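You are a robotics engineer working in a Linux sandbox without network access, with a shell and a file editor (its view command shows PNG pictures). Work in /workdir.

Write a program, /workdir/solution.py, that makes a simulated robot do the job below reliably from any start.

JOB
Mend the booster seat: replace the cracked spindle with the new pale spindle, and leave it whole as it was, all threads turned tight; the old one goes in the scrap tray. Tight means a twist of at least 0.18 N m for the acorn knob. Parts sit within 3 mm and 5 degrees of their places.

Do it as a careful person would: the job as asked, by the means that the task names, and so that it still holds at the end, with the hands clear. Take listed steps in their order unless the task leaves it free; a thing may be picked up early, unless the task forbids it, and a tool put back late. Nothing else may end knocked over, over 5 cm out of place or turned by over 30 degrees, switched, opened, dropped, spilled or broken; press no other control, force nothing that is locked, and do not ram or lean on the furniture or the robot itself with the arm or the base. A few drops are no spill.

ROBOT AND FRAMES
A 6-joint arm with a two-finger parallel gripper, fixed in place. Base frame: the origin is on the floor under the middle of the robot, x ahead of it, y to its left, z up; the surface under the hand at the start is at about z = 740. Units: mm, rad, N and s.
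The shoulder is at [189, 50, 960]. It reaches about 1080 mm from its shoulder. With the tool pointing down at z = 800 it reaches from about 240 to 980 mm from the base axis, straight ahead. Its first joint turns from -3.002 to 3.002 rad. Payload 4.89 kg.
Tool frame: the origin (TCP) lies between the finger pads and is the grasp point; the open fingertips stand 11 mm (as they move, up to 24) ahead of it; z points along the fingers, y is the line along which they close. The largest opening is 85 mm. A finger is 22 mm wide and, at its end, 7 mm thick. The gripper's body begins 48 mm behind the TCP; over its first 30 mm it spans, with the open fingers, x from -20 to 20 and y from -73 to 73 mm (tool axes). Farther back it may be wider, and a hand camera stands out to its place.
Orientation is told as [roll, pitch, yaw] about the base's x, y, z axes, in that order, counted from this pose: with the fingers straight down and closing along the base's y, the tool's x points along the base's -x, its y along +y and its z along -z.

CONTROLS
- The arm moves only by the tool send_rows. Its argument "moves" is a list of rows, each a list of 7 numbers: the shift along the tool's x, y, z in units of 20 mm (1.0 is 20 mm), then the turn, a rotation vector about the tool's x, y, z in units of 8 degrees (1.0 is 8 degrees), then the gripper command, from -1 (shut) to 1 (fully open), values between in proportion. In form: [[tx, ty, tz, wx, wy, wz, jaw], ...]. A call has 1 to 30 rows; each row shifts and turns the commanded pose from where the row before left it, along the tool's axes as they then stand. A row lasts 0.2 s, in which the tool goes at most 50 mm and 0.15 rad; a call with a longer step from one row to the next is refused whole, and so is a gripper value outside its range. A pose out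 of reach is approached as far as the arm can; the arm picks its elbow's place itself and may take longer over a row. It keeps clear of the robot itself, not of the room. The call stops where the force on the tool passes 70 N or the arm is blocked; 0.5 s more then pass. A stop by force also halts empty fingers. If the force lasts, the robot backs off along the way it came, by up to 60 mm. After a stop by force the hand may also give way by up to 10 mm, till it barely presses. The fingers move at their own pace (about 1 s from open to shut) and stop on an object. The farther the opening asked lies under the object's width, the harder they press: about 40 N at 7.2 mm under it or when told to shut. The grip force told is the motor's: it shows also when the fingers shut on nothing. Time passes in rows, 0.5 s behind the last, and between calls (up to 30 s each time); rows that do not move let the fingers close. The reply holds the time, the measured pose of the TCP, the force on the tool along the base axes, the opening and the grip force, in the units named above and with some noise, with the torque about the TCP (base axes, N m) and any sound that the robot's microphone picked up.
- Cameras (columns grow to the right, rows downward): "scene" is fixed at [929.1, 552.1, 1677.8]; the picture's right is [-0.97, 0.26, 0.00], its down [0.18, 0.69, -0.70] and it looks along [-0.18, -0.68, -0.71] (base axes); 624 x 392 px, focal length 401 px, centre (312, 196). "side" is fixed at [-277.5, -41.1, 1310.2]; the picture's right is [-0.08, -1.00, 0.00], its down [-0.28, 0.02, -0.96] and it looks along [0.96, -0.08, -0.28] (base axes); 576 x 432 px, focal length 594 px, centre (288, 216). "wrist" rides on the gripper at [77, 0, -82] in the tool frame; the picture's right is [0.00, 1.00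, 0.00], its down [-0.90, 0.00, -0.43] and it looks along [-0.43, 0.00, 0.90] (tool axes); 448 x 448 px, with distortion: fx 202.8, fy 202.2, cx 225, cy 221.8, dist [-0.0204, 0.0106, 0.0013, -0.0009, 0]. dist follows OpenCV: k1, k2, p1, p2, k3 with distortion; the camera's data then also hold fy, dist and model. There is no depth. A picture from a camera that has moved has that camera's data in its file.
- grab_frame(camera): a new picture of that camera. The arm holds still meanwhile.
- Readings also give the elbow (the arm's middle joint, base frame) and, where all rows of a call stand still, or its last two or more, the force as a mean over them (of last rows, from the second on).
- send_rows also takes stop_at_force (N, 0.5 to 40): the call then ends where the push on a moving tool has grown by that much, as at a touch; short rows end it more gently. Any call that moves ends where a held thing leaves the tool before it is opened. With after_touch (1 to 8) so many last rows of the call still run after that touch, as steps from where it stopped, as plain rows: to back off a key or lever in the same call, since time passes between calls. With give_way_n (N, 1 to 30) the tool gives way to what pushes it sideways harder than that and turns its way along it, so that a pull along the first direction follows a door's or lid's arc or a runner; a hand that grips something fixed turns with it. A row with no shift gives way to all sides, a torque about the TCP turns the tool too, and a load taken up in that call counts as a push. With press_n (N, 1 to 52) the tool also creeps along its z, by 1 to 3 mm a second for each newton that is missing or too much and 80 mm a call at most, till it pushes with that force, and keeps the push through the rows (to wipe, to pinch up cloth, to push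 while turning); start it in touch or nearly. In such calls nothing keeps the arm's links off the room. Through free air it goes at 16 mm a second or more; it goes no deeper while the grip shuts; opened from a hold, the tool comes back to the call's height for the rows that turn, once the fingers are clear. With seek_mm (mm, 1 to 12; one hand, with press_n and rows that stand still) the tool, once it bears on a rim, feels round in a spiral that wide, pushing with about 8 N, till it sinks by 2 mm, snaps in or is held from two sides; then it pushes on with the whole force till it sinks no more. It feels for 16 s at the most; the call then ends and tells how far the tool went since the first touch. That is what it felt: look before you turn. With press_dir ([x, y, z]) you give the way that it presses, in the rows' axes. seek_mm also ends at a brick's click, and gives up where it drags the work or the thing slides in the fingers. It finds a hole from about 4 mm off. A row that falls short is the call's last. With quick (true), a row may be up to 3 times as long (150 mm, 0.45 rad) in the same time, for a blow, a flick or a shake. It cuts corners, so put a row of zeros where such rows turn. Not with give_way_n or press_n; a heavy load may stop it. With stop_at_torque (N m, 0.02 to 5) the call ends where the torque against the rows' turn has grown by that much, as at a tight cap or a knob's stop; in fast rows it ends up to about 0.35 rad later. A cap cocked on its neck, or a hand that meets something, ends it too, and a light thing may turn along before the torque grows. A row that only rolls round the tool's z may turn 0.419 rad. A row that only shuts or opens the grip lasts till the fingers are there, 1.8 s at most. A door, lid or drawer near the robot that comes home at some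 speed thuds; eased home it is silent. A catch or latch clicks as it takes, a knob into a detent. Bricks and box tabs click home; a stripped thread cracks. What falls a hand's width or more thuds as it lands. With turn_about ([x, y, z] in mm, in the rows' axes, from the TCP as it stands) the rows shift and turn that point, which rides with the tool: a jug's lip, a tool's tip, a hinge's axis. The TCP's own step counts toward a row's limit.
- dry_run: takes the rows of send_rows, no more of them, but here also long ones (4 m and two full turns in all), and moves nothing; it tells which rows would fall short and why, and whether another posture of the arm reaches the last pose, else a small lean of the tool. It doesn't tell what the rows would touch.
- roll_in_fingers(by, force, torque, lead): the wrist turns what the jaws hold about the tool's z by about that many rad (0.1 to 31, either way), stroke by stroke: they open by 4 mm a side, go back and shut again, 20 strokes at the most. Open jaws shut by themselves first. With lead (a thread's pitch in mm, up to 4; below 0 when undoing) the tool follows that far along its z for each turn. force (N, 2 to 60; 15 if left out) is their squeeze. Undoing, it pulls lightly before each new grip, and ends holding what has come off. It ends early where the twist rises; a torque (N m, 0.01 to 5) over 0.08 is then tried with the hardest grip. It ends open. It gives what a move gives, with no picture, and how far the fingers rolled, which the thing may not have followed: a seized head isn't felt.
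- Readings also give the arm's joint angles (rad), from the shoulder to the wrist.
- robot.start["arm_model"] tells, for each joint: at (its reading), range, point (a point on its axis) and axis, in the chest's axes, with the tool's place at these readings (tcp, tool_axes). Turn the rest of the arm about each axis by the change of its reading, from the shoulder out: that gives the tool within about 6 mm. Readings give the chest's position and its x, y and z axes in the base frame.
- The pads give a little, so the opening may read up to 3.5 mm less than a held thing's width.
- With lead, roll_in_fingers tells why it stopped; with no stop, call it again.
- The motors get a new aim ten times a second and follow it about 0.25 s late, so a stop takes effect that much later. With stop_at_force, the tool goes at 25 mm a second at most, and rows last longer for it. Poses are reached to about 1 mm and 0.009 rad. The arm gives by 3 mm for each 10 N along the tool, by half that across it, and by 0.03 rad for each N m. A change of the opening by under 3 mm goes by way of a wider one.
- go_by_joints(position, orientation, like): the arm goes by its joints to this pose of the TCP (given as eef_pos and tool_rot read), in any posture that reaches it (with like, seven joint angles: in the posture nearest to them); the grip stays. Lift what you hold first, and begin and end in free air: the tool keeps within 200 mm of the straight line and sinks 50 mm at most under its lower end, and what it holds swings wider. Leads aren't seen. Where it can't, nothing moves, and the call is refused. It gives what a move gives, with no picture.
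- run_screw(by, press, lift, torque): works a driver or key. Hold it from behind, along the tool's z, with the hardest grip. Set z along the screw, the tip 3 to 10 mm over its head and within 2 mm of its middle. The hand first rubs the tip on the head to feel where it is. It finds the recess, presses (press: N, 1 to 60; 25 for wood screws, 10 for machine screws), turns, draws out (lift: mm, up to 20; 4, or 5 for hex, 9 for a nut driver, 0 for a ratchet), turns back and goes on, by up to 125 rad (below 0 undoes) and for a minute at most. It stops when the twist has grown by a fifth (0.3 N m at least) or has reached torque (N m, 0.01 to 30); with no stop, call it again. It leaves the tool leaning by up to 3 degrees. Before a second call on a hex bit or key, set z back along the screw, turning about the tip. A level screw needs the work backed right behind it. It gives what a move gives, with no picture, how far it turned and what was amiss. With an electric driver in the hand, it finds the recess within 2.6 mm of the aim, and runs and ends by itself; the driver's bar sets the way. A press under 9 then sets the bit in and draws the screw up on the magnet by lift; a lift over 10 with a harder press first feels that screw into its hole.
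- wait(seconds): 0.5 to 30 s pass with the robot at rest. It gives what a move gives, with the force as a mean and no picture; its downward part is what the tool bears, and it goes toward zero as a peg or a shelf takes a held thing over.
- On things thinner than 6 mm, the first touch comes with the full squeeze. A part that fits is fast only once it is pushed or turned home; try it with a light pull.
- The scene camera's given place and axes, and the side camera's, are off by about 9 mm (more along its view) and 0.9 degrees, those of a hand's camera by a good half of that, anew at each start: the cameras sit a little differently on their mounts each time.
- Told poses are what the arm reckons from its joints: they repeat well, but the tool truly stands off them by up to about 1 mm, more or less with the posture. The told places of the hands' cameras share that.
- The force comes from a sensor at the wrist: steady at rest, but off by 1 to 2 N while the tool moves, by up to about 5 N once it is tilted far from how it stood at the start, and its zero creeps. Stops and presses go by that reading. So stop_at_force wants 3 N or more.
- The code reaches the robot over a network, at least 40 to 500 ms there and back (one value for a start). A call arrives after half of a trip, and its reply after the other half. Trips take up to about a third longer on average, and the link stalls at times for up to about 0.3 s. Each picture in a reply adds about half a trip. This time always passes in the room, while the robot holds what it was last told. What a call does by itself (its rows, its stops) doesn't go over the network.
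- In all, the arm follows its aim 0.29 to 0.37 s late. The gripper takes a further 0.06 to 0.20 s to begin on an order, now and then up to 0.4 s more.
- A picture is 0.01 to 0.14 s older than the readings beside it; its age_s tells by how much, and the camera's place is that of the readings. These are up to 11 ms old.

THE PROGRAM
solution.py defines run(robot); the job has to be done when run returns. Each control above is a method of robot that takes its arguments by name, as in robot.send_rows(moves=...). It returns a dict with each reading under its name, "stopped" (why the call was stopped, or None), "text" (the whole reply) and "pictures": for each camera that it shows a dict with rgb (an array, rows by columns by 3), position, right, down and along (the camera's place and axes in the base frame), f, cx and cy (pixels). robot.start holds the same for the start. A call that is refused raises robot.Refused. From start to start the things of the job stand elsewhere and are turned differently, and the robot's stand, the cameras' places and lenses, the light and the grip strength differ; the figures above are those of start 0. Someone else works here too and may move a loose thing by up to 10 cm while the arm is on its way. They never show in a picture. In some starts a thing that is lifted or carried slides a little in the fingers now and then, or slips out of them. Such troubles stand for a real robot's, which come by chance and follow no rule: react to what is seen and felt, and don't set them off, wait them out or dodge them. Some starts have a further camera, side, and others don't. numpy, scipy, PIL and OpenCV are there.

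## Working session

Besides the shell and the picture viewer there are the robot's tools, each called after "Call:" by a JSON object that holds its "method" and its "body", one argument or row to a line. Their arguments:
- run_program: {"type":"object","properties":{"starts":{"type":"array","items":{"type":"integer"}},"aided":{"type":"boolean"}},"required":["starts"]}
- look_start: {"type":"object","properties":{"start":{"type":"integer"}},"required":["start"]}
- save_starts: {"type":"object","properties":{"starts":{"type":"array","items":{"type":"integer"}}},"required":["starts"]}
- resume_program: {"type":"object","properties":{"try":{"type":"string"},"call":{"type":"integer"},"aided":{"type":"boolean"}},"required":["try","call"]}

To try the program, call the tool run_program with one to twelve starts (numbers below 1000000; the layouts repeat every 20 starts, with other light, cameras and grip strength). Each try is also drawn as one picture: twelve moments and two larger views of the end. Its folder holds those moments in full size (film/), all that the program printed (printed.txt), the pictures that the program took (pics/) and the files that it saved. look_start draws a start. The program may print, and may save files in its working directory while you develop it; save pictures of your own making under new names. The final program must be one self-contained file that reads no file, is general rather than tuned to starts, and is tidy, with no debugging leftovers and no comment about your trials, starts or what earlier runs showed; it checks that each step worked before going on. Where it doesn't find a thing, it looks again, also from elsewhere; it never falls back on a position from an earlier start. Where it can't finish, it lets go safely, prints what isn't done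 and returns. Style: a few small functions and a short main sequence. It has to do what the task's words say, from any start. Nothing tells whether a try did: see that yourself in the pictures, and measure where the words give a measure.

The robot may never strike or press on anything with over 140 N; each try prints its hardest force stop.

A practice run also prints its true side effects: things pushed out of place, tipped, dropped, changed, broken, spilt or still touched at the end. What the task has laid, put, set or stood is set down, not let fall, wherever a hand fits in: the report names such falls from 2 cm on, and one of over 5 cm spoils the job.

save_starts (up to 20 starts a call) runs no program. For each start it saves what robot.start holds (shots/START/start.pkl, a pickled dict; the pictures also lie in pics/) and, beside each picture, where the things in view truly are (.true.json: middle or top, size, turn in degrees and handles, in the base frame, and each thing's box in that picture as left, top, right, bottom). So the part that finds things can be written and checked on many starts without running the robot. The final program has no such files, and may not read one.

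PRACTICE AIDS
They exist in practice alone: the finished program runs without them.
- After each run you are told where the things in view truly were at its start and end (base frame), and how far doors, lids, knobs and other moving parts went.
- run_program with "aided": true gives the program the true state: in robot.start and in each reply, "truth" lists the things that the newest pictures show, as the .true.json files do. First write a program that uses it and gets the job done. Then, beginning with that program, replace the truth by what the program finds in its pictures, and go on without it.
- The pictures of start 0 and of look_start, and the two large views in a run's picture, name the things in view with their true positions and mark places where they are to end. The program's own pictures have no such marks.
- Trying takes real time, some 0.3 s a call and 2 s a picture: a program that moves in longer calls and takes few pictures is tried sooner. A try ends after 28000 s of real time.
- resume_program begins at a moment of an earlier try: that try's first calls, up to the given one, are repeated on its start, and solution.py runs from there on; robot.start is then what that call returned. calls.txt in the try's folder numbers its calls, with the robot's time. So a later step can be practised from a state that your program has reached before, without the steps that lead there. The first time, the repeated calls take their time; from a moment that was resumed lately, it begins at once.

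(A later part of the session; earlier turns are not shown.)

View /workdir/v/z.png

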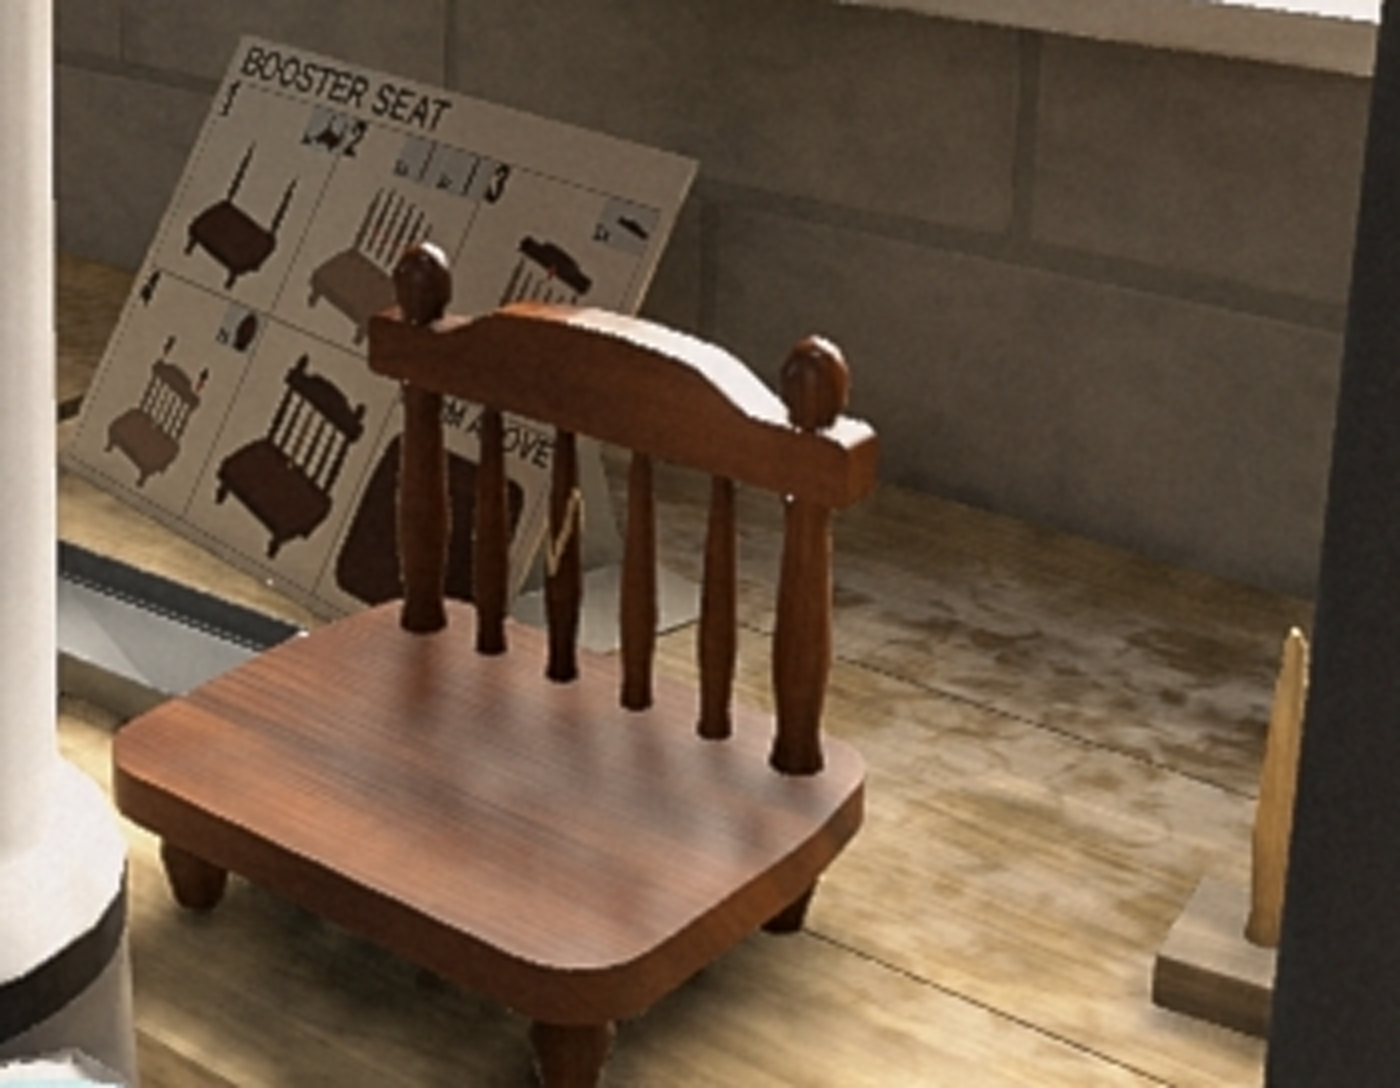

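View /workdir/v/z2.png

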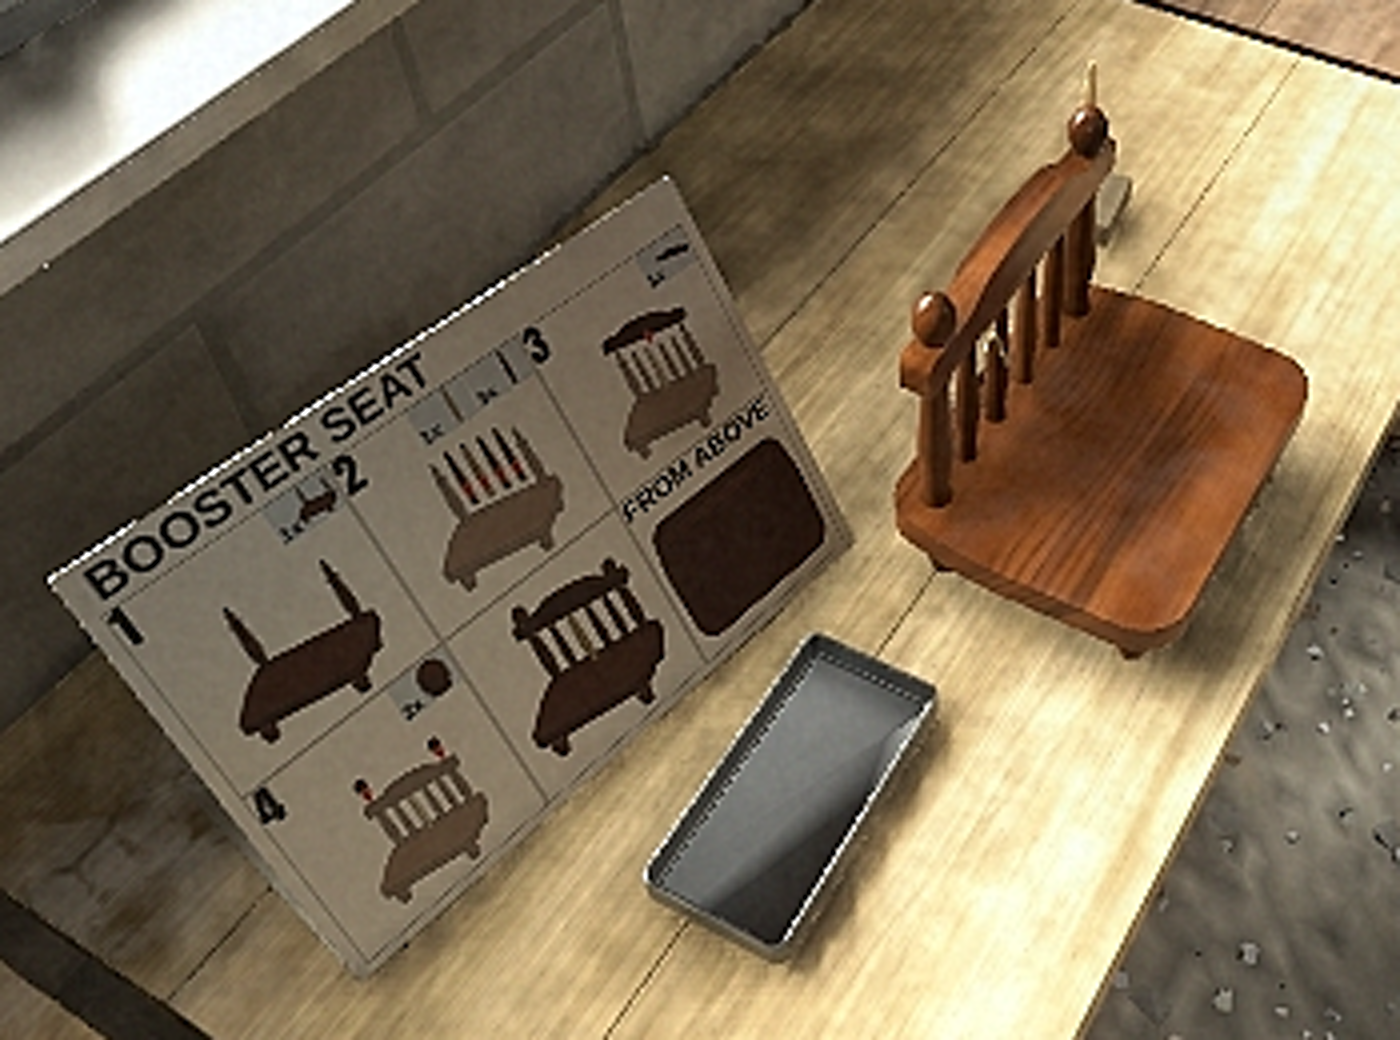

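View /workdir/v/all_scene.png

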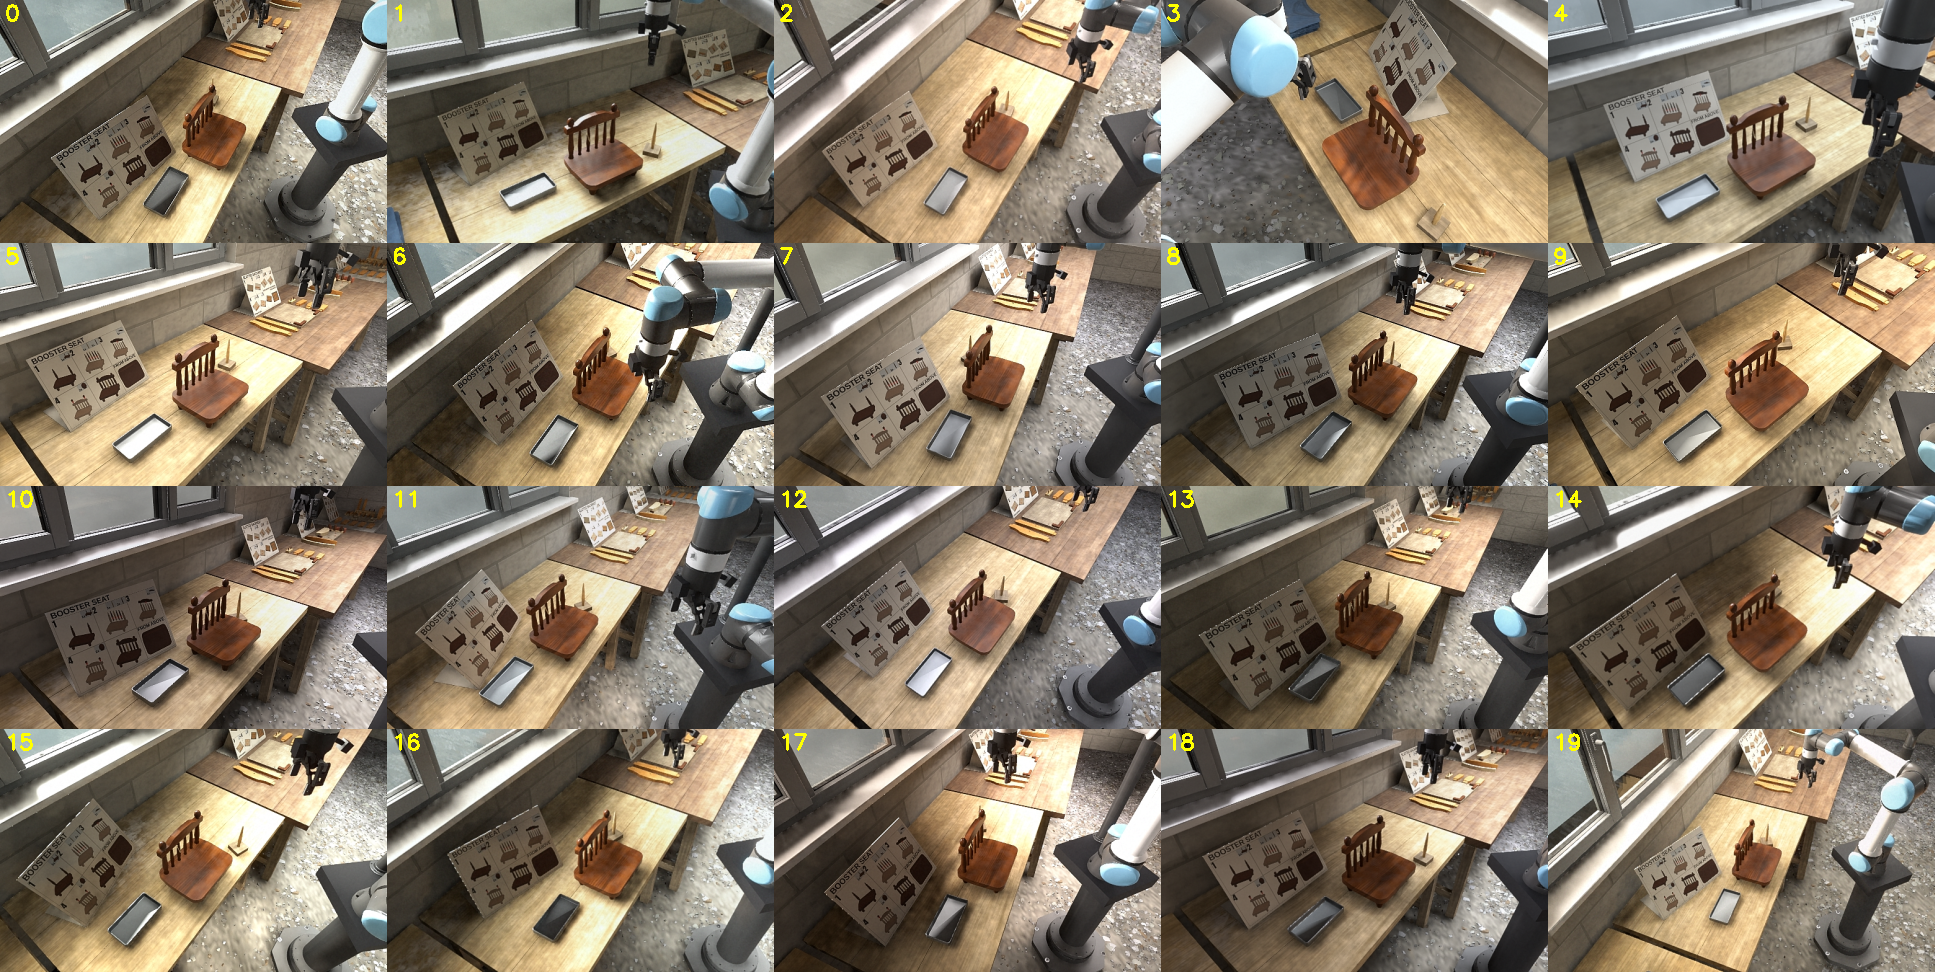

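View /workdir/v/all_side.png

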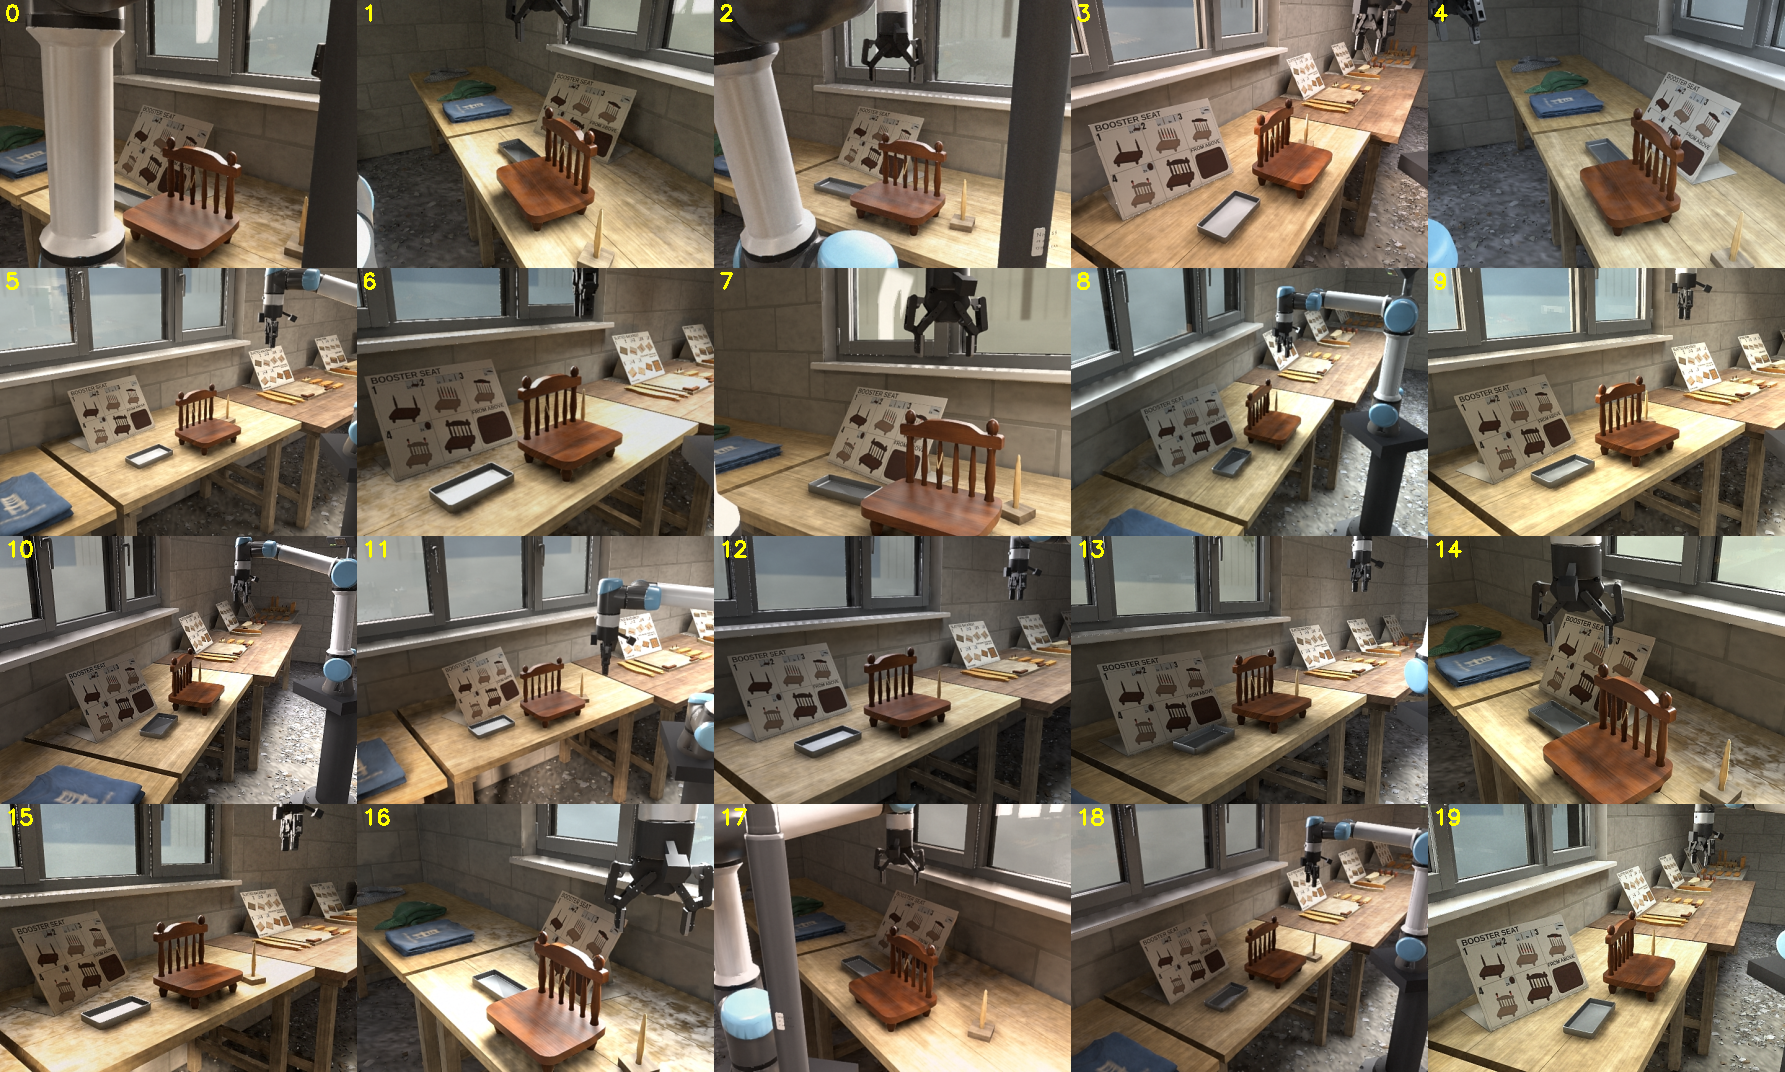

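View /workdir/v/all_wrist.png

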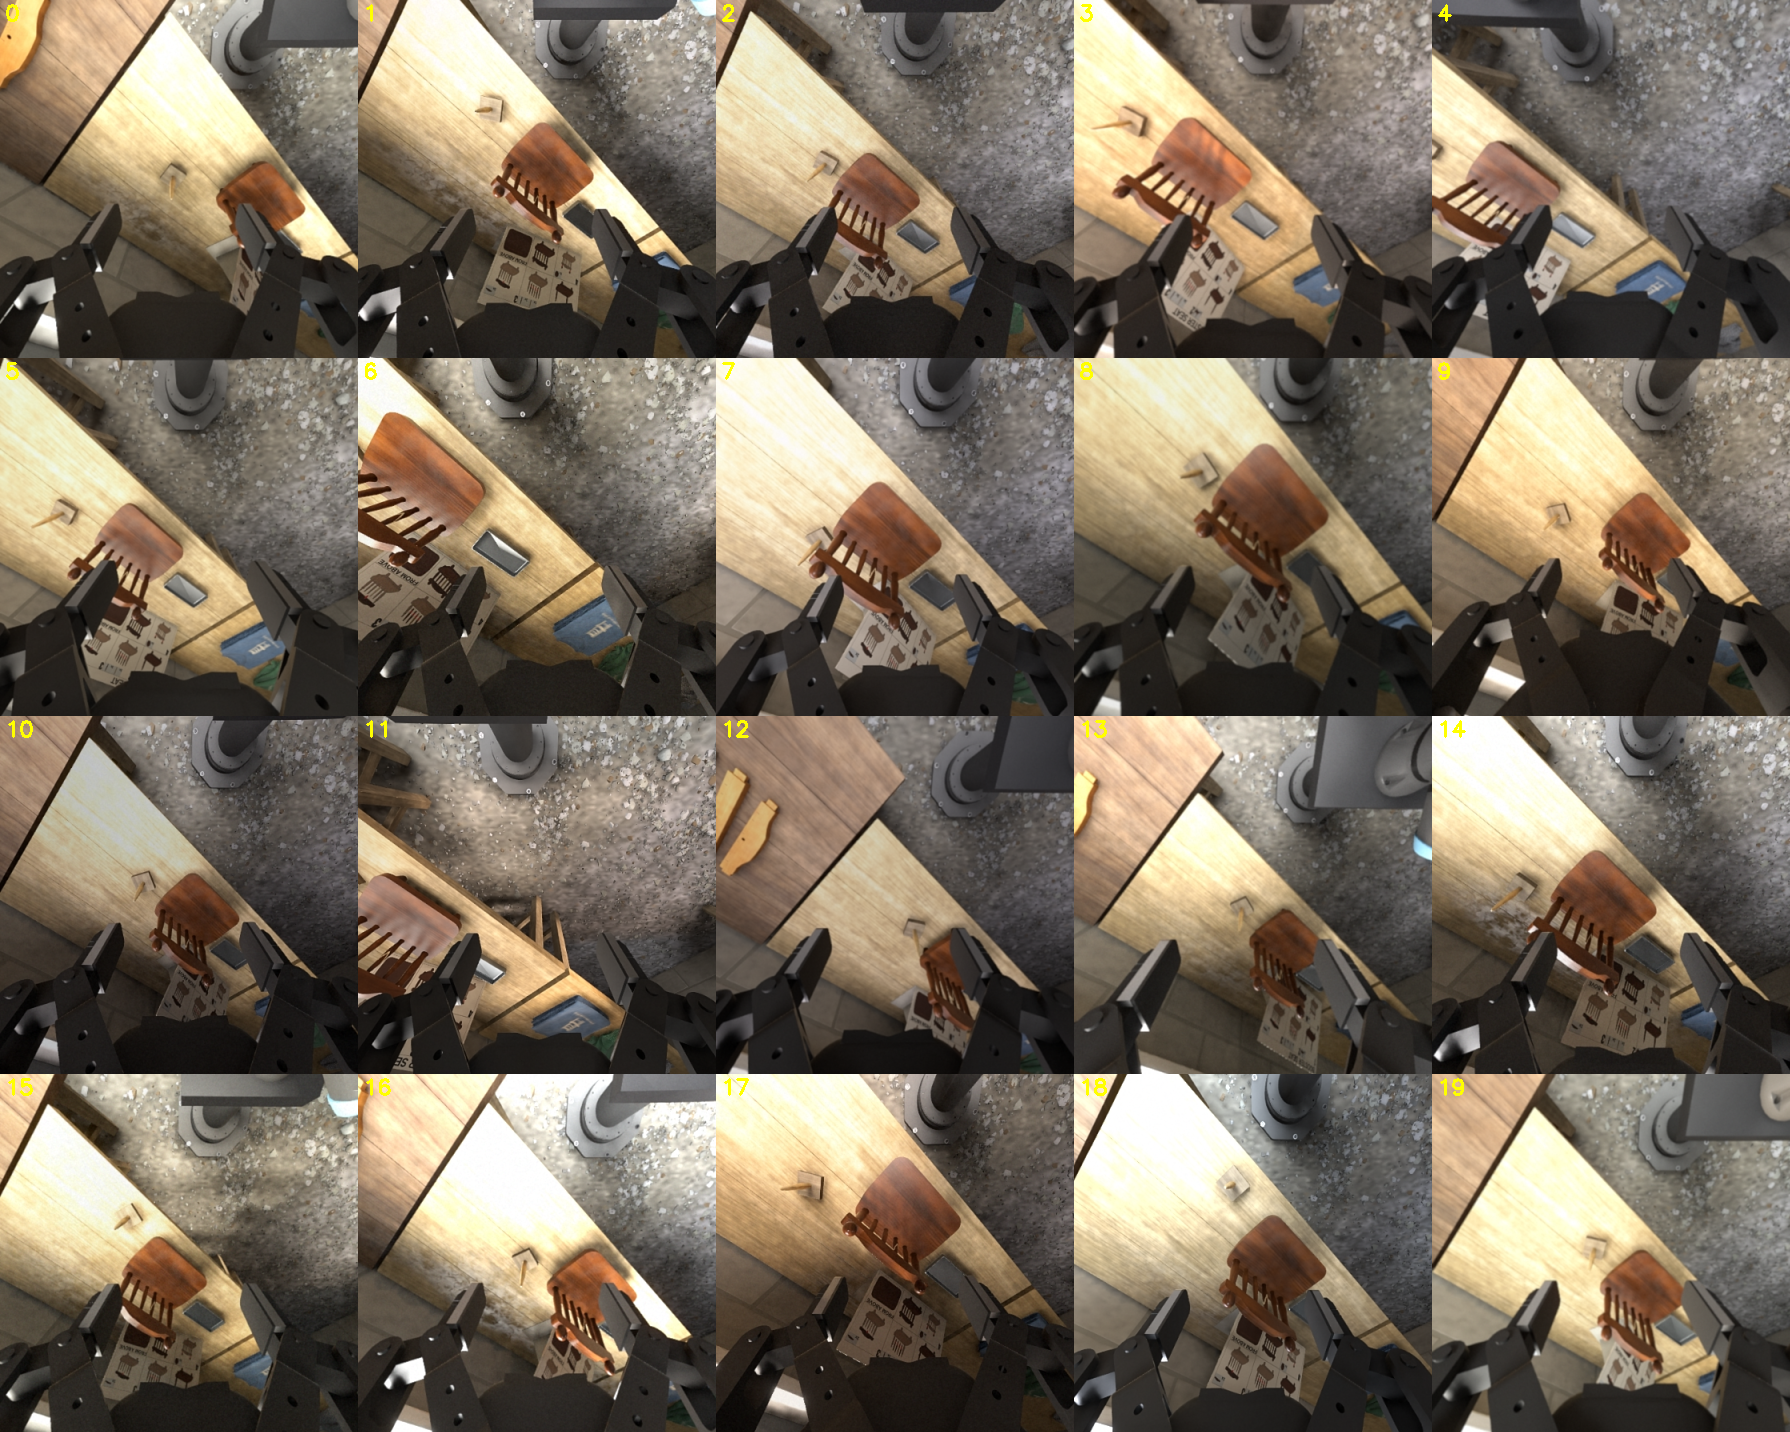

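```bash
cd /workdir; mkdir -p dev; cat > /tmp/a.py <<'E'
import pickle,json,numpy as np,cv2
from scipy.spatial.transform import Rotation as Ro
np.set_printoptions(precision=3,suppress=True,linewidth=150)
for i in range(20):
    s=pickle.load(open(f'shots/{i}/start.pkl','rb'))
    R=Ro.from_euler('xyz',s['tool_rot']).as_matrix()@np.diag([-1,1,-1.])
    p=s['pictures']['wrist']
    sc=s['pictures']['scene']
    print(i,R.T@(p['position']-s['eef_pos']),R.T@p['along'],R.T@p['right'],p['f'],p['fy'],p['cx'],p['cy'],p['dist'],sc['position'],s['joint angles'][-1])
E
python3 /tmp/a.py
cat > solution.py <<'E'
import numpy as np, pickle, os, time
from scipy.spatial.transform import Rotation as Ro
R0=np.diag([-1.,1,-1])
def pose(r):
    return np.array(r['eef_pos'],float), Ro.from_euler('xyz',r['tool_rot']).as_matrix()@R0
def rot(ax,deg):
    ax=np.array(ax,float); return Ro.from_rotvec(ax/np.linalg.norm(ax)*np.radians(deg)).as_matrix()
class Arm:
    def __init__(s,robot):
        s.robot=robot; s.r=robot.start; s.jaw=1
    def rows(s,p,R,step=40,turn=.14):
        p0,Ra=pose(s.r)
        w=Ro.from_matrix(Ra.T@R).as_rotvec()
        n=max(1,int(np.ceil(max(np.linalg.norm(p-p0)/step,np.linalg.norm(w)/turn))))
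        out=[]
        for i in range(n):
            Ri=Ra@Ro.from_rotvec(w*i/n).as_matrix()
            out.append([*(Ri.T@(p-p0)/n/20),*(w/n/np.radians(8)),s.jaw])
        return [[float(v) for v in r] for r in out]
    def go(s,p,R,**k):
        p=np.array(p,float)
        rows=s.rows(p,R)
        for i in range(0,len(rows),30):
            t=time.time()
            s.r=s.robot.send_rows(moves=rows[i:i+30],**k)
            print('go',p.round(1),'->',s.r['eef_pos'],np.degrees(np.linalg.norm(Ro.from_matrix(pose(s.r)[1].T@R).as_rotvec())).round(2),s.r['stopped'],list(s.r.get('pictures',{})),s.r['time_s'],s.r['joint angles'],round(time.time()-t,2))
def run(robot):
    print(os.getcwd(),os.path.exists('/workdir/shots'),os.cpu_count())
    print([m for m in dir(robot) if not m.startswith('_')])
    print(robot.start.get('truth'))
    a=Arm(robot)
    C=np.array([684.4,-189.6,0]); u=np.array([-1,-1,0])/2**.5; f=np.array([-1,1,0])/2**.5; z=np.array([0,0,1.])
    def O(yaw,pitch): return rot(z,yaw)@rot([0,1,0],-pitch)@R0
    log=[]
    views=[(C+f*120+z*1100,O(-45,0)),(C+f*60+z*1040,O(-45,0)),(C+f*110+z*930,O(-45,45)),(C+f*80+z*900,O(-45,60)),(C+f*60+u*105+z*1000,O(-45,45)),
           (C+f*60+u*105+z*1060,O(-45,0)),(C+u*105+z*1040,O(45,0)),(C+z*1050,O(45,0)),(C+u*300+f*50+z*1000,O(45,0)),(C+u*200+f*60+z*950,O(-45,20))]
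    for p,R in views:
        a.go(p,R)
        if not log: print(a.r['text']); print(a.r.keys())
        t=time.time()
        g=robot.grab_frame(camera='wrist')
        if not log: print(g['text']); print(g.keys())
        print('grab',g.get('eef_pos'),g.get('tool_rot'),g.get('time_s'),round(time.time()-t,2))
        log.append(g)
    pickle.dump(log,open('log.pkl','wb'))
E
```

```text
0 [ 76.8   0.1 -81.7] [-0.43   0.     0.903] [ 0.  1. -0.] 202.8 202.2 225.0 221.8 [-0.02   0.011  0.001 -0.001  0.   ] [ 929.1  552.1 1677.8] -1.203
1 [ 76.7  -0.6 -81.4] [-0.428  0.001  0.904] [-0.001  1.    -0.002] 202.8 202.2 225.0 221.8 [-0.02   0.011  0.001 -0.001  0.   ] [ 466.2  899.5 1667.2] -0.791
2 [ 76.8  -0.2 -81.5] [-0.43  -0.001  0.903] [-0.     1.     0.001] 202.8 202.2 225.0 221.8 [-0.02   0.011  0.001 -0.001  0.   ] [1010.1  617.9 2033.6] -0.649
3 [ 76.8   0.2 -81.7] [-0.431 -0.001  0.902] [-0.001  1.     0.   ] 202.8 202.2 225.0 221.8 [-0.02   0.011  0.001 -0.001  0.   ] [  67.6 -327.1 1704.4] -0.506
4 [ 76.737  -0.2   -81.654] [-0.429 -0.     0.903] [0.001 1.    0.001] 202.8 202.2 225.0 221.8 [-0.02   0.011  0.001 -0.001  0.   ] [ 571.2  688.4 1591.6] 0.201
5 [ 77.3   0.2 -81.2] [-0.429  0.001  0.903] [-0.     1.    -0.002] 202.8 202.2 225.0 221.8 [-0.02   0.011  0.001 -0.001  0.   ] [ 826.6  616.5 1480.2] -0.45
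6 [ 76.7  -0.3 -81.8] [-0.429  0.002  0.903] [ 0.001  1.    -0.001] 202.8 202.2 225.0 221.8 [-0.02   0.011  0.001 -0.001  0.   ] [ 859.9  672.1 1910.4] 0.03
7 [ 76.863   0.363 -81.546] [-0.431 -0.001  0.902] [-0.001  1.     0.001] 202.8 202.2 225.0 221.8 [-0.02   0.011  0.001 -0.001  0.   ] [1031.4  465.8 1579.6] -0.78
8 [ 77.1   0.2 -81.7] [-0.43  -0.001  0.903] [0.    1.    0.001] 202.8 202.2 225.0 221.8 [-0.02   0.011  0.001 -0.001  0.   ] [ 821.   555.  1585.2] -0.777
9 [ 77.2  -0.1 -81.5] [-0.431  0.     0.902] [0. 1. 0.] 202.8 202.2 225.0 221.8 [-0.02   0.011  0.001 -0.001  0.   ] [ 712.4  444.8 1718.3] -0.855
10 [ 76.837   0.037 -81.654] [-0.43   0.001  0.903] [ 0.     1.    -0.001] 202.8 202.2 225.0 221.8 [-0.02   0.011  0.001 -0.001  0.   ] [ 973.7  631.4 1458.8] -0.908
11 [ 76.939   0.228 -81.655] [-0.43   0.002  0.903] [ 0.001  1.    -0.002] 202.8 202.2 225.0 221.8 [-0.02   0.011  0.001 -0.001  0.   ] [ 818.   487.6 1540.5] -0.065
12 [ 76.664   0.163 -81.747] [-0.429 -0.001  0.903] [0.001 1.    0.001] 202.8 202.2 225.0 221.8 [-0.02   0.011  0.001 -0.001  0.   ] [ 933.   428.3 1711.1] -1.342
13 [ 76.9  -0.3 -81.6] [-0.431  0.     0.902] [0. 1. 0.] 202.8 202.2 225.0 221.8 [-0.02   0.011  0.001 -0.001  0.   ] [ 940.1  577.2 1530.6] -1.393
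14 [ 76.637   0.    -81.453] [-0.43  -0.003  0.903] [-0.     1.     0.003] 202.8 202.2 225.0 221.8 [-0.02   0.011  0.001 -0.001  0.   ] [ 796.1  434.2 1736.2] -0.616
15 [ 76.8   0.1 -81.7] [-0.431 -0.001  0.902] [-0.001  1.     0.001] 202.8 202.2 225.0 221.8 [-0.02   0.011  0.001 -0.001  0.   ] [ 808.5  325.9 1659.2] -0.873
16 [ 76.737   0.21  -81.853] [-0.429  0.002  0.903] [ 0.001  1.    -0.002] 202.8 202.2 225.0 221.8 [-0.02   0.011  0.001 -0.001  0.   ] [1035.3  716.4 1874.1] -1.108
17 [ 76.7   0.  -81.3] [-0.429  0.001  0.903] [ 0.002  1.    -0.   ] 202.8 202.2 225.0 221.8 [-0.02   0.011  0.001 -0.001  0.   ] [ 888.6  430.  1618.8] -0.84
18 [ 77.   -0.1 -81.7] [-0.43  -0.001  0.903] [0.    1.    0.001] 202.8 202.2 225.0 221.8 [-0.02   0.011  0.001 -0.001  0.   ] [ 882.4  679.  1506. ] -0.712
19 [ 77.      0.337 -81.701] [-0.429  0.001  0.903] [-0.001  1.    -0.001] 202.8 202.2 225.0 221.8 [-0.02   0.011  0.001 -0.001  0.   ] [1257.   873.2 2143.9] -1.274
```

Call:
{"method": "run_program", "body": {
  "starts": [0],
  "aided": true
}}

```text
start 0: the program ran to its end; ended at 25 s after 20 calls; force stops 0; side effects: none; picture: runs/002_start0/film.png
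truly, at the start (base frame, mm): dark spindle middle [729.0, -145.0, 875.0], turned -135.0 degrees; pale spindle middle [541.0, -445.0, 825.0], turned -127.0 degrees; dark spindle middle [670.0, -204.0, 875.0], turned -135.0 degrees; dark spindle middle [640.0, -234.0, 875.0], turned -135.0 degrees; comb rail middle [684.0, -190.0, 964.0], turned -135.0 degrees; acorn knob middle [759.0, -115.0, 986.0], turned -135.0 degrees; acorn knob middle [610.0, -264.0, 986.0], turned -135.0 degrees; cracked spindle middle [699.0, -175.0, 875.0], turned -135.0 degrees; scrap top [891.0, 42.0, 744.0], turned -133.0 degrees
truly, at the end (base frame, mm): dark spindle middle [729.0, -145.0, 875.0], turned -135.0 degrees; pale spindle middle [541.0, -445.0, 825.0], turned -127.0 degrees; dark spindle middle [670.0, -204.0, 875.0], turned -135.0 degrees; dark spindle middle [640.0, -234.0, 875.0], turned -135.0 degrees; comb rail middle [684.0, -190.0, 964.0], turned -135.0 degrees; acorn knob middle [759.0, -115.0, 986.0], turned -135.0 degrees; acorn knob middle [610.0, -264.0, 986.0], turned -135.0 degrees; cracked spindle middle [699.0, -175.0, 875.0], turned -135.0 degrees; scrap top [891.0, 42.0, 744.0], turned -133.0 degrees; booster seat middle [629.0, -134.0, 860.0], turned -135.0 degrees; spindle stand middle [541.0, -445.0, 752.0], turned -127.0 degrees
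.0], 'yaw': -135.0, 'tilt': 0, 'foot_top_z': [969.0, 1004.0]}, {'name': 'cracked spindle', 'centre': [699.0, -175.0, 875.0], 'size': [18.0, 18.0, 151.0], 'yaw': -135.0, 'tilt': 0, 'foot_top_z': [800.0, 951.0]}, {'name': 'scrap', 'top': [891.0, 42.0, 744.0], 'size': [194.0, 94.0], 'yaw': -133.0}]
go [ 599.5 -104.7 1100. ] -> [599.6, -104.1, 1099.6] 0.31 None [] 3.1 [-0.436, 0.101, 0.0, 1.574, 1.677, 1.571, 0.344] 2.19
time_s: 3.1
eef_pos: [599.6, -104.1, 1099.6]
tool_rot: [0.0, 0.0, -0.78]
force: [-0.3, -0.1, 0.2]
ft_torque: [0.02, -0.05, -0.01]
width: 85.2
grip_force: 0.0
joint angles: [-0.436, 0.101, 0.0, 1.574, 1.677, 1.571, 0.344]
elbow: [102.1, -12.0, 1383.1]
joints allow a turn about the tool's z of: [2.618, -3.316]
chest position: [0.2, 0.1, 960.1]
chest axes: [[1.0, 0.0001, 0.0], [-0.0001, 1.0, 0.0], [0.0, 0.0, 1.0]]
dict_keys(['stopped', 'text', 'time_s', 'eef_pos', 'tool_rot', 'force', 'ft_torque', 'width', 'grip_force', 'joint angles', 'elbow', "joints allow a turn about the tool's z of", 'chest position', 'chest axes', 'truth', 'pictures'])
taken
dict_keys(['stopped', 'text', 'taken', 'truth', 'pictures'])
grab None None None 1.25
go [ 642.  -147.2 1040. ] -> [641.8, -148.0, 1040.3] 0.26 None [] 4.8 [-0.475, 0.246, 0.0, 1.555, 1.799, 1.569, 0.312] 1.14
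grab None None None 1.1
go [ 606.6 -111.8  930. ] -> [606.3, -111.4, 930.0] 0.08 None [] 7.1 [-0.298, 0.288, 0.0, 2.293, 3.304, 1.908, 0.358] 1.28
grab None None None 1.46
go [ 627.8 -133.   900. ] -> [627.7, -133.3, 900.8] 0.27 None [] 8.6 [-0.291, 0.579, 0.0, 2.278, 3.843, 1.993, 0.267] 0.79
grab None None None 1.11
go [ 567.7 -221.4 1000. ] -> [567.1, -220.5, 999.6] 0.47 None [] 10.6 [-0.592, 0.08, 0.0, 2.302, 3.166, 1.714, 0.138] 1.43
grab None None None 1.13
go [ 567.7 -221.4 1060. ] -> [568.0, -222.0, 1060.1] 0.26 None [] 12.9 [-0.656, 0.126, 0.0, 1.649, 1.775, 1.567, 0.124] 1.24
grab None None None 1.51
go [ 610.2 -263.8 1040. ] -> [610.5, -263.8, 1039.2] 0.15 None [] 16.4 [-0.667, 0.272, 0.0, 1.525, 1.796, 1.573, -1.454] 1.98
grab None None None 1.32
go [ 684.4 -189.6 1050. ] -> [684.3, -189.1, 1050.1] 0.24 None [] 18.2 [-0.501, 0.365, 0.0, 1.372, 1.737, 1.574, -1.285] 1.0
grab None None None 1.45
go [ 436.9 -366.4 1000. ] -> [436.3, -365.4, 999.0] 0.22 None [] 21.1 [-1.03, 0.098, 0.0, 1.843, 1.941, 1.567, -1.815] 1.85
grab None None None 1.18
go [ 500.6 -288.6  950. ] -> [501.2, -289.4, 950.3] 0.08 None [] 24.7 [-0.848, 0.054, 0.0, 2.178, 2.58, 1.548, -0.061] 2.2
grab None None None 1.39
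```

```bash
cd /workdir; ls -R runs | head -70; cut -c1-400 runs/002_start0/printed.txt | head -5; cat runs/002_start0/calls.txt | cut -c1-200 | head
cat > dev/mont.py <<'E'
import sys,cv2,numpy as np
# mont.py out cols scale files...
out,cols,sc=sys.argv[1],int(sys.argv[2]),float(sys.argv[3])
ims=[]
for f in sys.argv[4:]:
    im=cv2.imread(f); im=cv2.resize(im,None,fx=sc,fy=sc,interpolation=cv2.INTER_CUBIC if sc>1 else cv2.INTER_AREA)
    cv2.putText(im,'/'.join(f.split('/')[-3:])[-34:],(3,14),0,.45,(0,255,0),1); ims.append(im)
H=max(i.shape[0] for i in ims);W=max(i.shape[1] for i in ims)
ims=[cv2.copyMakeBorder(i,0,H-i.shape[0],0,W-i.shape[1],0) for i in ims]
while len(ims)%cols: ims.append(np.zeros_like(ims[0]))
cv2.imwrite(out,np.vstack([np.hstack(ims[r:r+cols]) for r in range(0,len(ims),cols)]))
E
python3 dev/mont.py v/m.png 4 1 runs/002_start0/pics/*wrist.png
```

```text
runs:
002_start0

runs/002_start0:
calls.txt
film
film.png
log.pkl
pics
printed.txt
solution.py

runs/002_start0/film:
00_0s.png
01_0s.png
02_7s.png
03_7s.png
04_13s.png
05_13s.png
06_18s.png
07_18s.png
08_25s.png
09_25s.png
10_25s.png
11_25s.png

runs/002_start0/pics:
000_scene.json
000_scene.png
000_side.json
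000_side.png
000_wrist.json
000_wrist.png
002_wrist.json
002_wrist.png
004_wrist.json
004_wrist.png
007_wrist.json
007_wrist.png
009_wrist.json
009_wrist.png
011_wrist.json
011_wrist.png
014_wrist.json
014_wrist.png
016_wrist.json
016_wrist.png
019_wrist.json
019_wrist.png
021_wrist.json
021_wrist.png
024_wrist.json
024_wrist.png
/workdir/runs/002_start0 True 2
['Refused', 'start']
[{'name': 'dark spindle', 'centre': [729.0, -145.0, 875.0], 'size': [18.0, 18.0, 151.0], 'yaw': -135.0, 'tilt': 0, 'foot_top_z': [800.0, 951.0]}, {'name': 'pale spindle', 'centre': [541.0, -445.0, 825.0], 'size': [18.0, 18.0, 151.0], 'yaw': -127.0, 'tilt': 0, 'foot_top_z': [750.0, 901.0]}, {'name': 'dark spindle', 'centre': [670.0, -204.0, 875.0], 'size': [18.0, 18.0, 151.0], 'yaw': -135.0, 'tilt'
go [ 599.5 -104.7 1100. ] -> [599.6, -104.1, 1099.6] 0.31 None [] 3.1 [-0.436, 0.101, 0.0, 1.574, 1.677, 1.571, 0.344] 2.19
time_s: 3.1
1 3.1 s send_rows
2 3.3 s grab_frame
3 4.8 s send_rows
4 5.0 s grab_frame
5 7.1 s send_rows
6 7.3 s grab_frame
7 8.6 s send_rows
8 8.8 s grab_frame
9 10.6 s send_rows
10 10.8 s grab_frame
```

View /workdir/v/m.png

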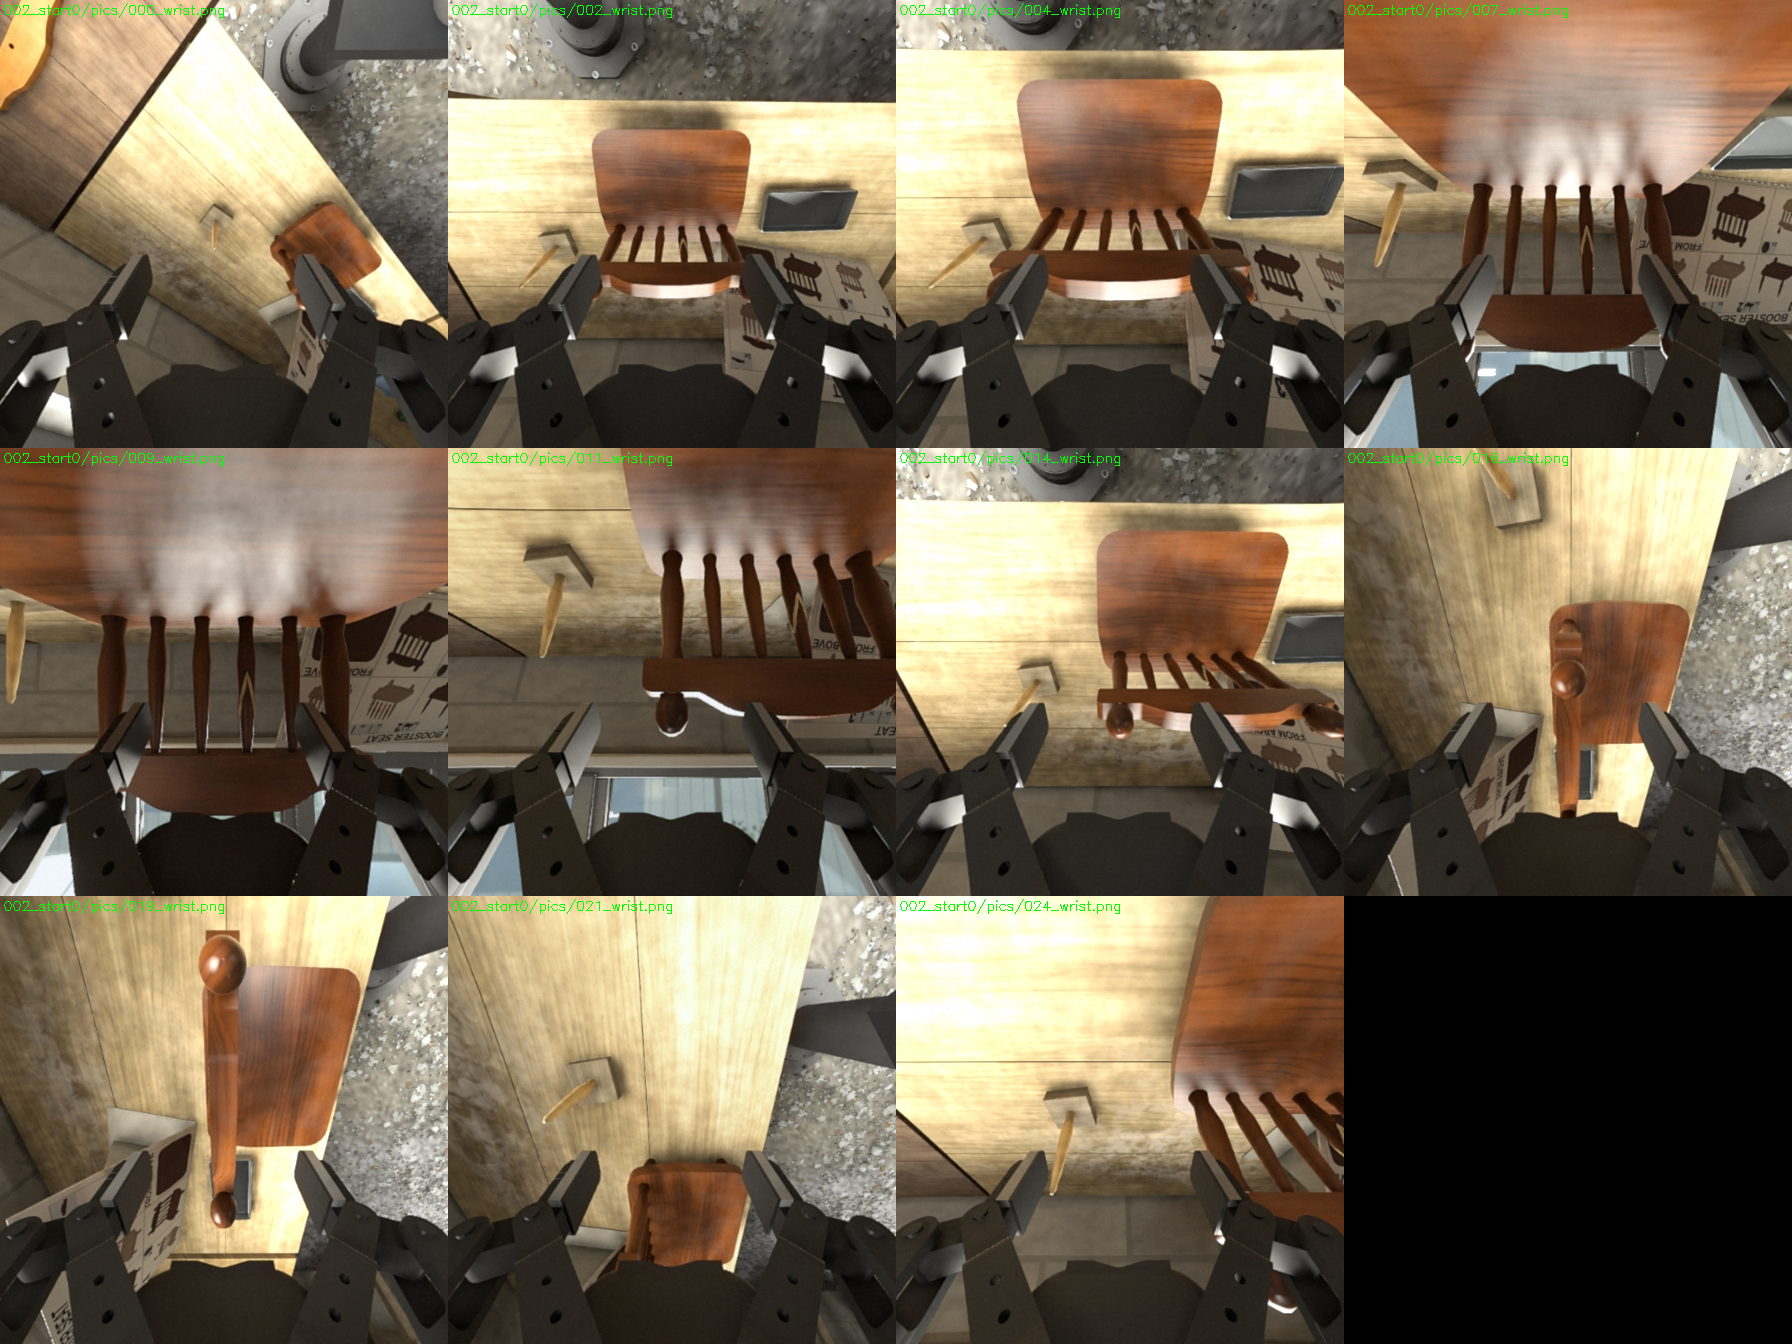

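```bash
cd /workdir; cat > dev/lib0.py <<'E'
import numpy as np, pickle, os, time
from scipy.spatial.transform import Rotation as Ro
np.set_printoptions(precision=2,suppress=True,linewidth=170)
R0=np.diag([-1.,1,-1]); z=np.array([0,0,1.])
def pose(r):
    return np.array(r['eef_pos'],float), Ro.from_euler('xyz',r['tool_rot']).as_matrix()@R0
def rot(ax,deg):
    ax=np.array(ax,float); return Ro.from_rotvec(ax/np.linalg.norm(ax)*np.radians(deg)).as_matrix()
def O(yaw,pitch=0,roll=0): return rot(z,yaw)@rot([0,1,0],-pitch)@R0@rot(z,roll)
def jaw(w): return float(np.clip(w/42.5-1,-1,1))
class Arm:
    def __init__(s,robot,j=1):
        s.robot=robot; s.r=robot.start; s.jaw=j; s.log=[]; s.n=0
    def show(s,tag):
        r=s.r; s.n+=1
        extra=[l for l in r['text'].split('\n') if not l.startswith(('time_s','eef_pos','tool_rot','force:','ft_torque','width','grip_force','joint','elbow','chest'))]
        print(s.n,tag,'|',r['time_s'],r['eef_pos'],r['tool_rot'],'F',r['force'],'T',r['ft_torque'],'w',r['width'],r['grip_force'],'j7',r['joint angles'][-1],r['stopped'],extra)
    def rows(s,p,R,step=40,turn=.14):
        p0,Ra=pose(s.r)
        w=Ro.from_matrix(Ra.T@R).as_rotvec()
        n=max(1,int(np.ceil(max(np.linalg.norm(p-p0)/step,np.linalg.norm(w)/turn))))
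        out=[]
        for i in range(n):
            Ri=Ra@Ro.from_rotvec(w*i/n).as_matrix()
            out.append([*(Ri.T@(p-p0)/n/20),*(w/n/np.radians(8)),s.jaw])
        return [[float(v) for v in r] for r in out]
    def go(s,p,R=None,step=40,still=0,**k):
        p=np.array(p,float)
        if R is None: R=pose(s.r)[1]
        rows=s.rows(p,R,step)+[[0,0,0,0,0,0,s.jaw]]*still
        for i in range(0,len(rows),30):
            s.r=s.robot.send_rows(moves=rows[i:i+30],**k)
            s.show(f'go {p}')
            if s.r['stopped']: break
    def raw(s,rows,**k):
        s.r=s.robot.send_rows(moves=[[float(v) for v in r] for r in rows],**k); s.show(f'raw {rows[0]} {k}')
    def grip(s,w):
        s.jaw=jaw(w); s.r=s.robot.send_rows(moves=[[0,0,0,0,0,0,s.jaw]]); s.show(f'grip {w}')
    def call(s,name,**k):
        s.r=getattr(s.robot,name)(**k); s.show(f'{name} {k}')
    def look(s,cam='wrist',names=()):
        g=s.robot.grab_frame(camera=cam); s.n+=1
        s.log.append((s.r,g)); pickle.dump(s.log,open('log.pkl','wb'))
        print(s.n,'look',cam,[(t['name'],t['centre'],t['yaw'],t['tilt']) for t in g.get('truth',[]) if any(n in t['name'] for n in names)])
        return g
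C=np.array([684.4,-189.6,0]); u=np.array([-1,-1,0])/2**.5; f=np.array([-1,1,0])/2**.5
def P(a,b,c): return C+u*a+f*b+z*c
E
cat > solution.py <<'E'
import sys; sys.path.insert(0,'/workdir/dev')
from lib0 import *
def run(robot):
    a=Arm(robot)
    a.go(P(105,0,1060),O(-45))
    a.call('wait',seconds=1)
    a.raw([[0,0,0,0,0,0,1]])
    a.raw([[0,0,0,0,0,0,1]]*3)
    a.go(P(105,0,1060),O(-45),still=2)
    a.call('wait',seconds=1)
    a.grip(45)
    a.go(P(105,0,1002),O(-45),step=15,still=2)
    a.look(names=['knob'])
    a.grip(26)
    a.look(names=['knob'])
    a.call('roll_in_fingers',by=-6.28,lead=-2,force=30)
    a.look(names=['knob'])
    a.call('roll_in_fingers',by=-6.28,lead=-2,force=30)
    a.look(names=['knob'])
    a.look('side',names=['knob'])
E
```

```text
(no output)
```

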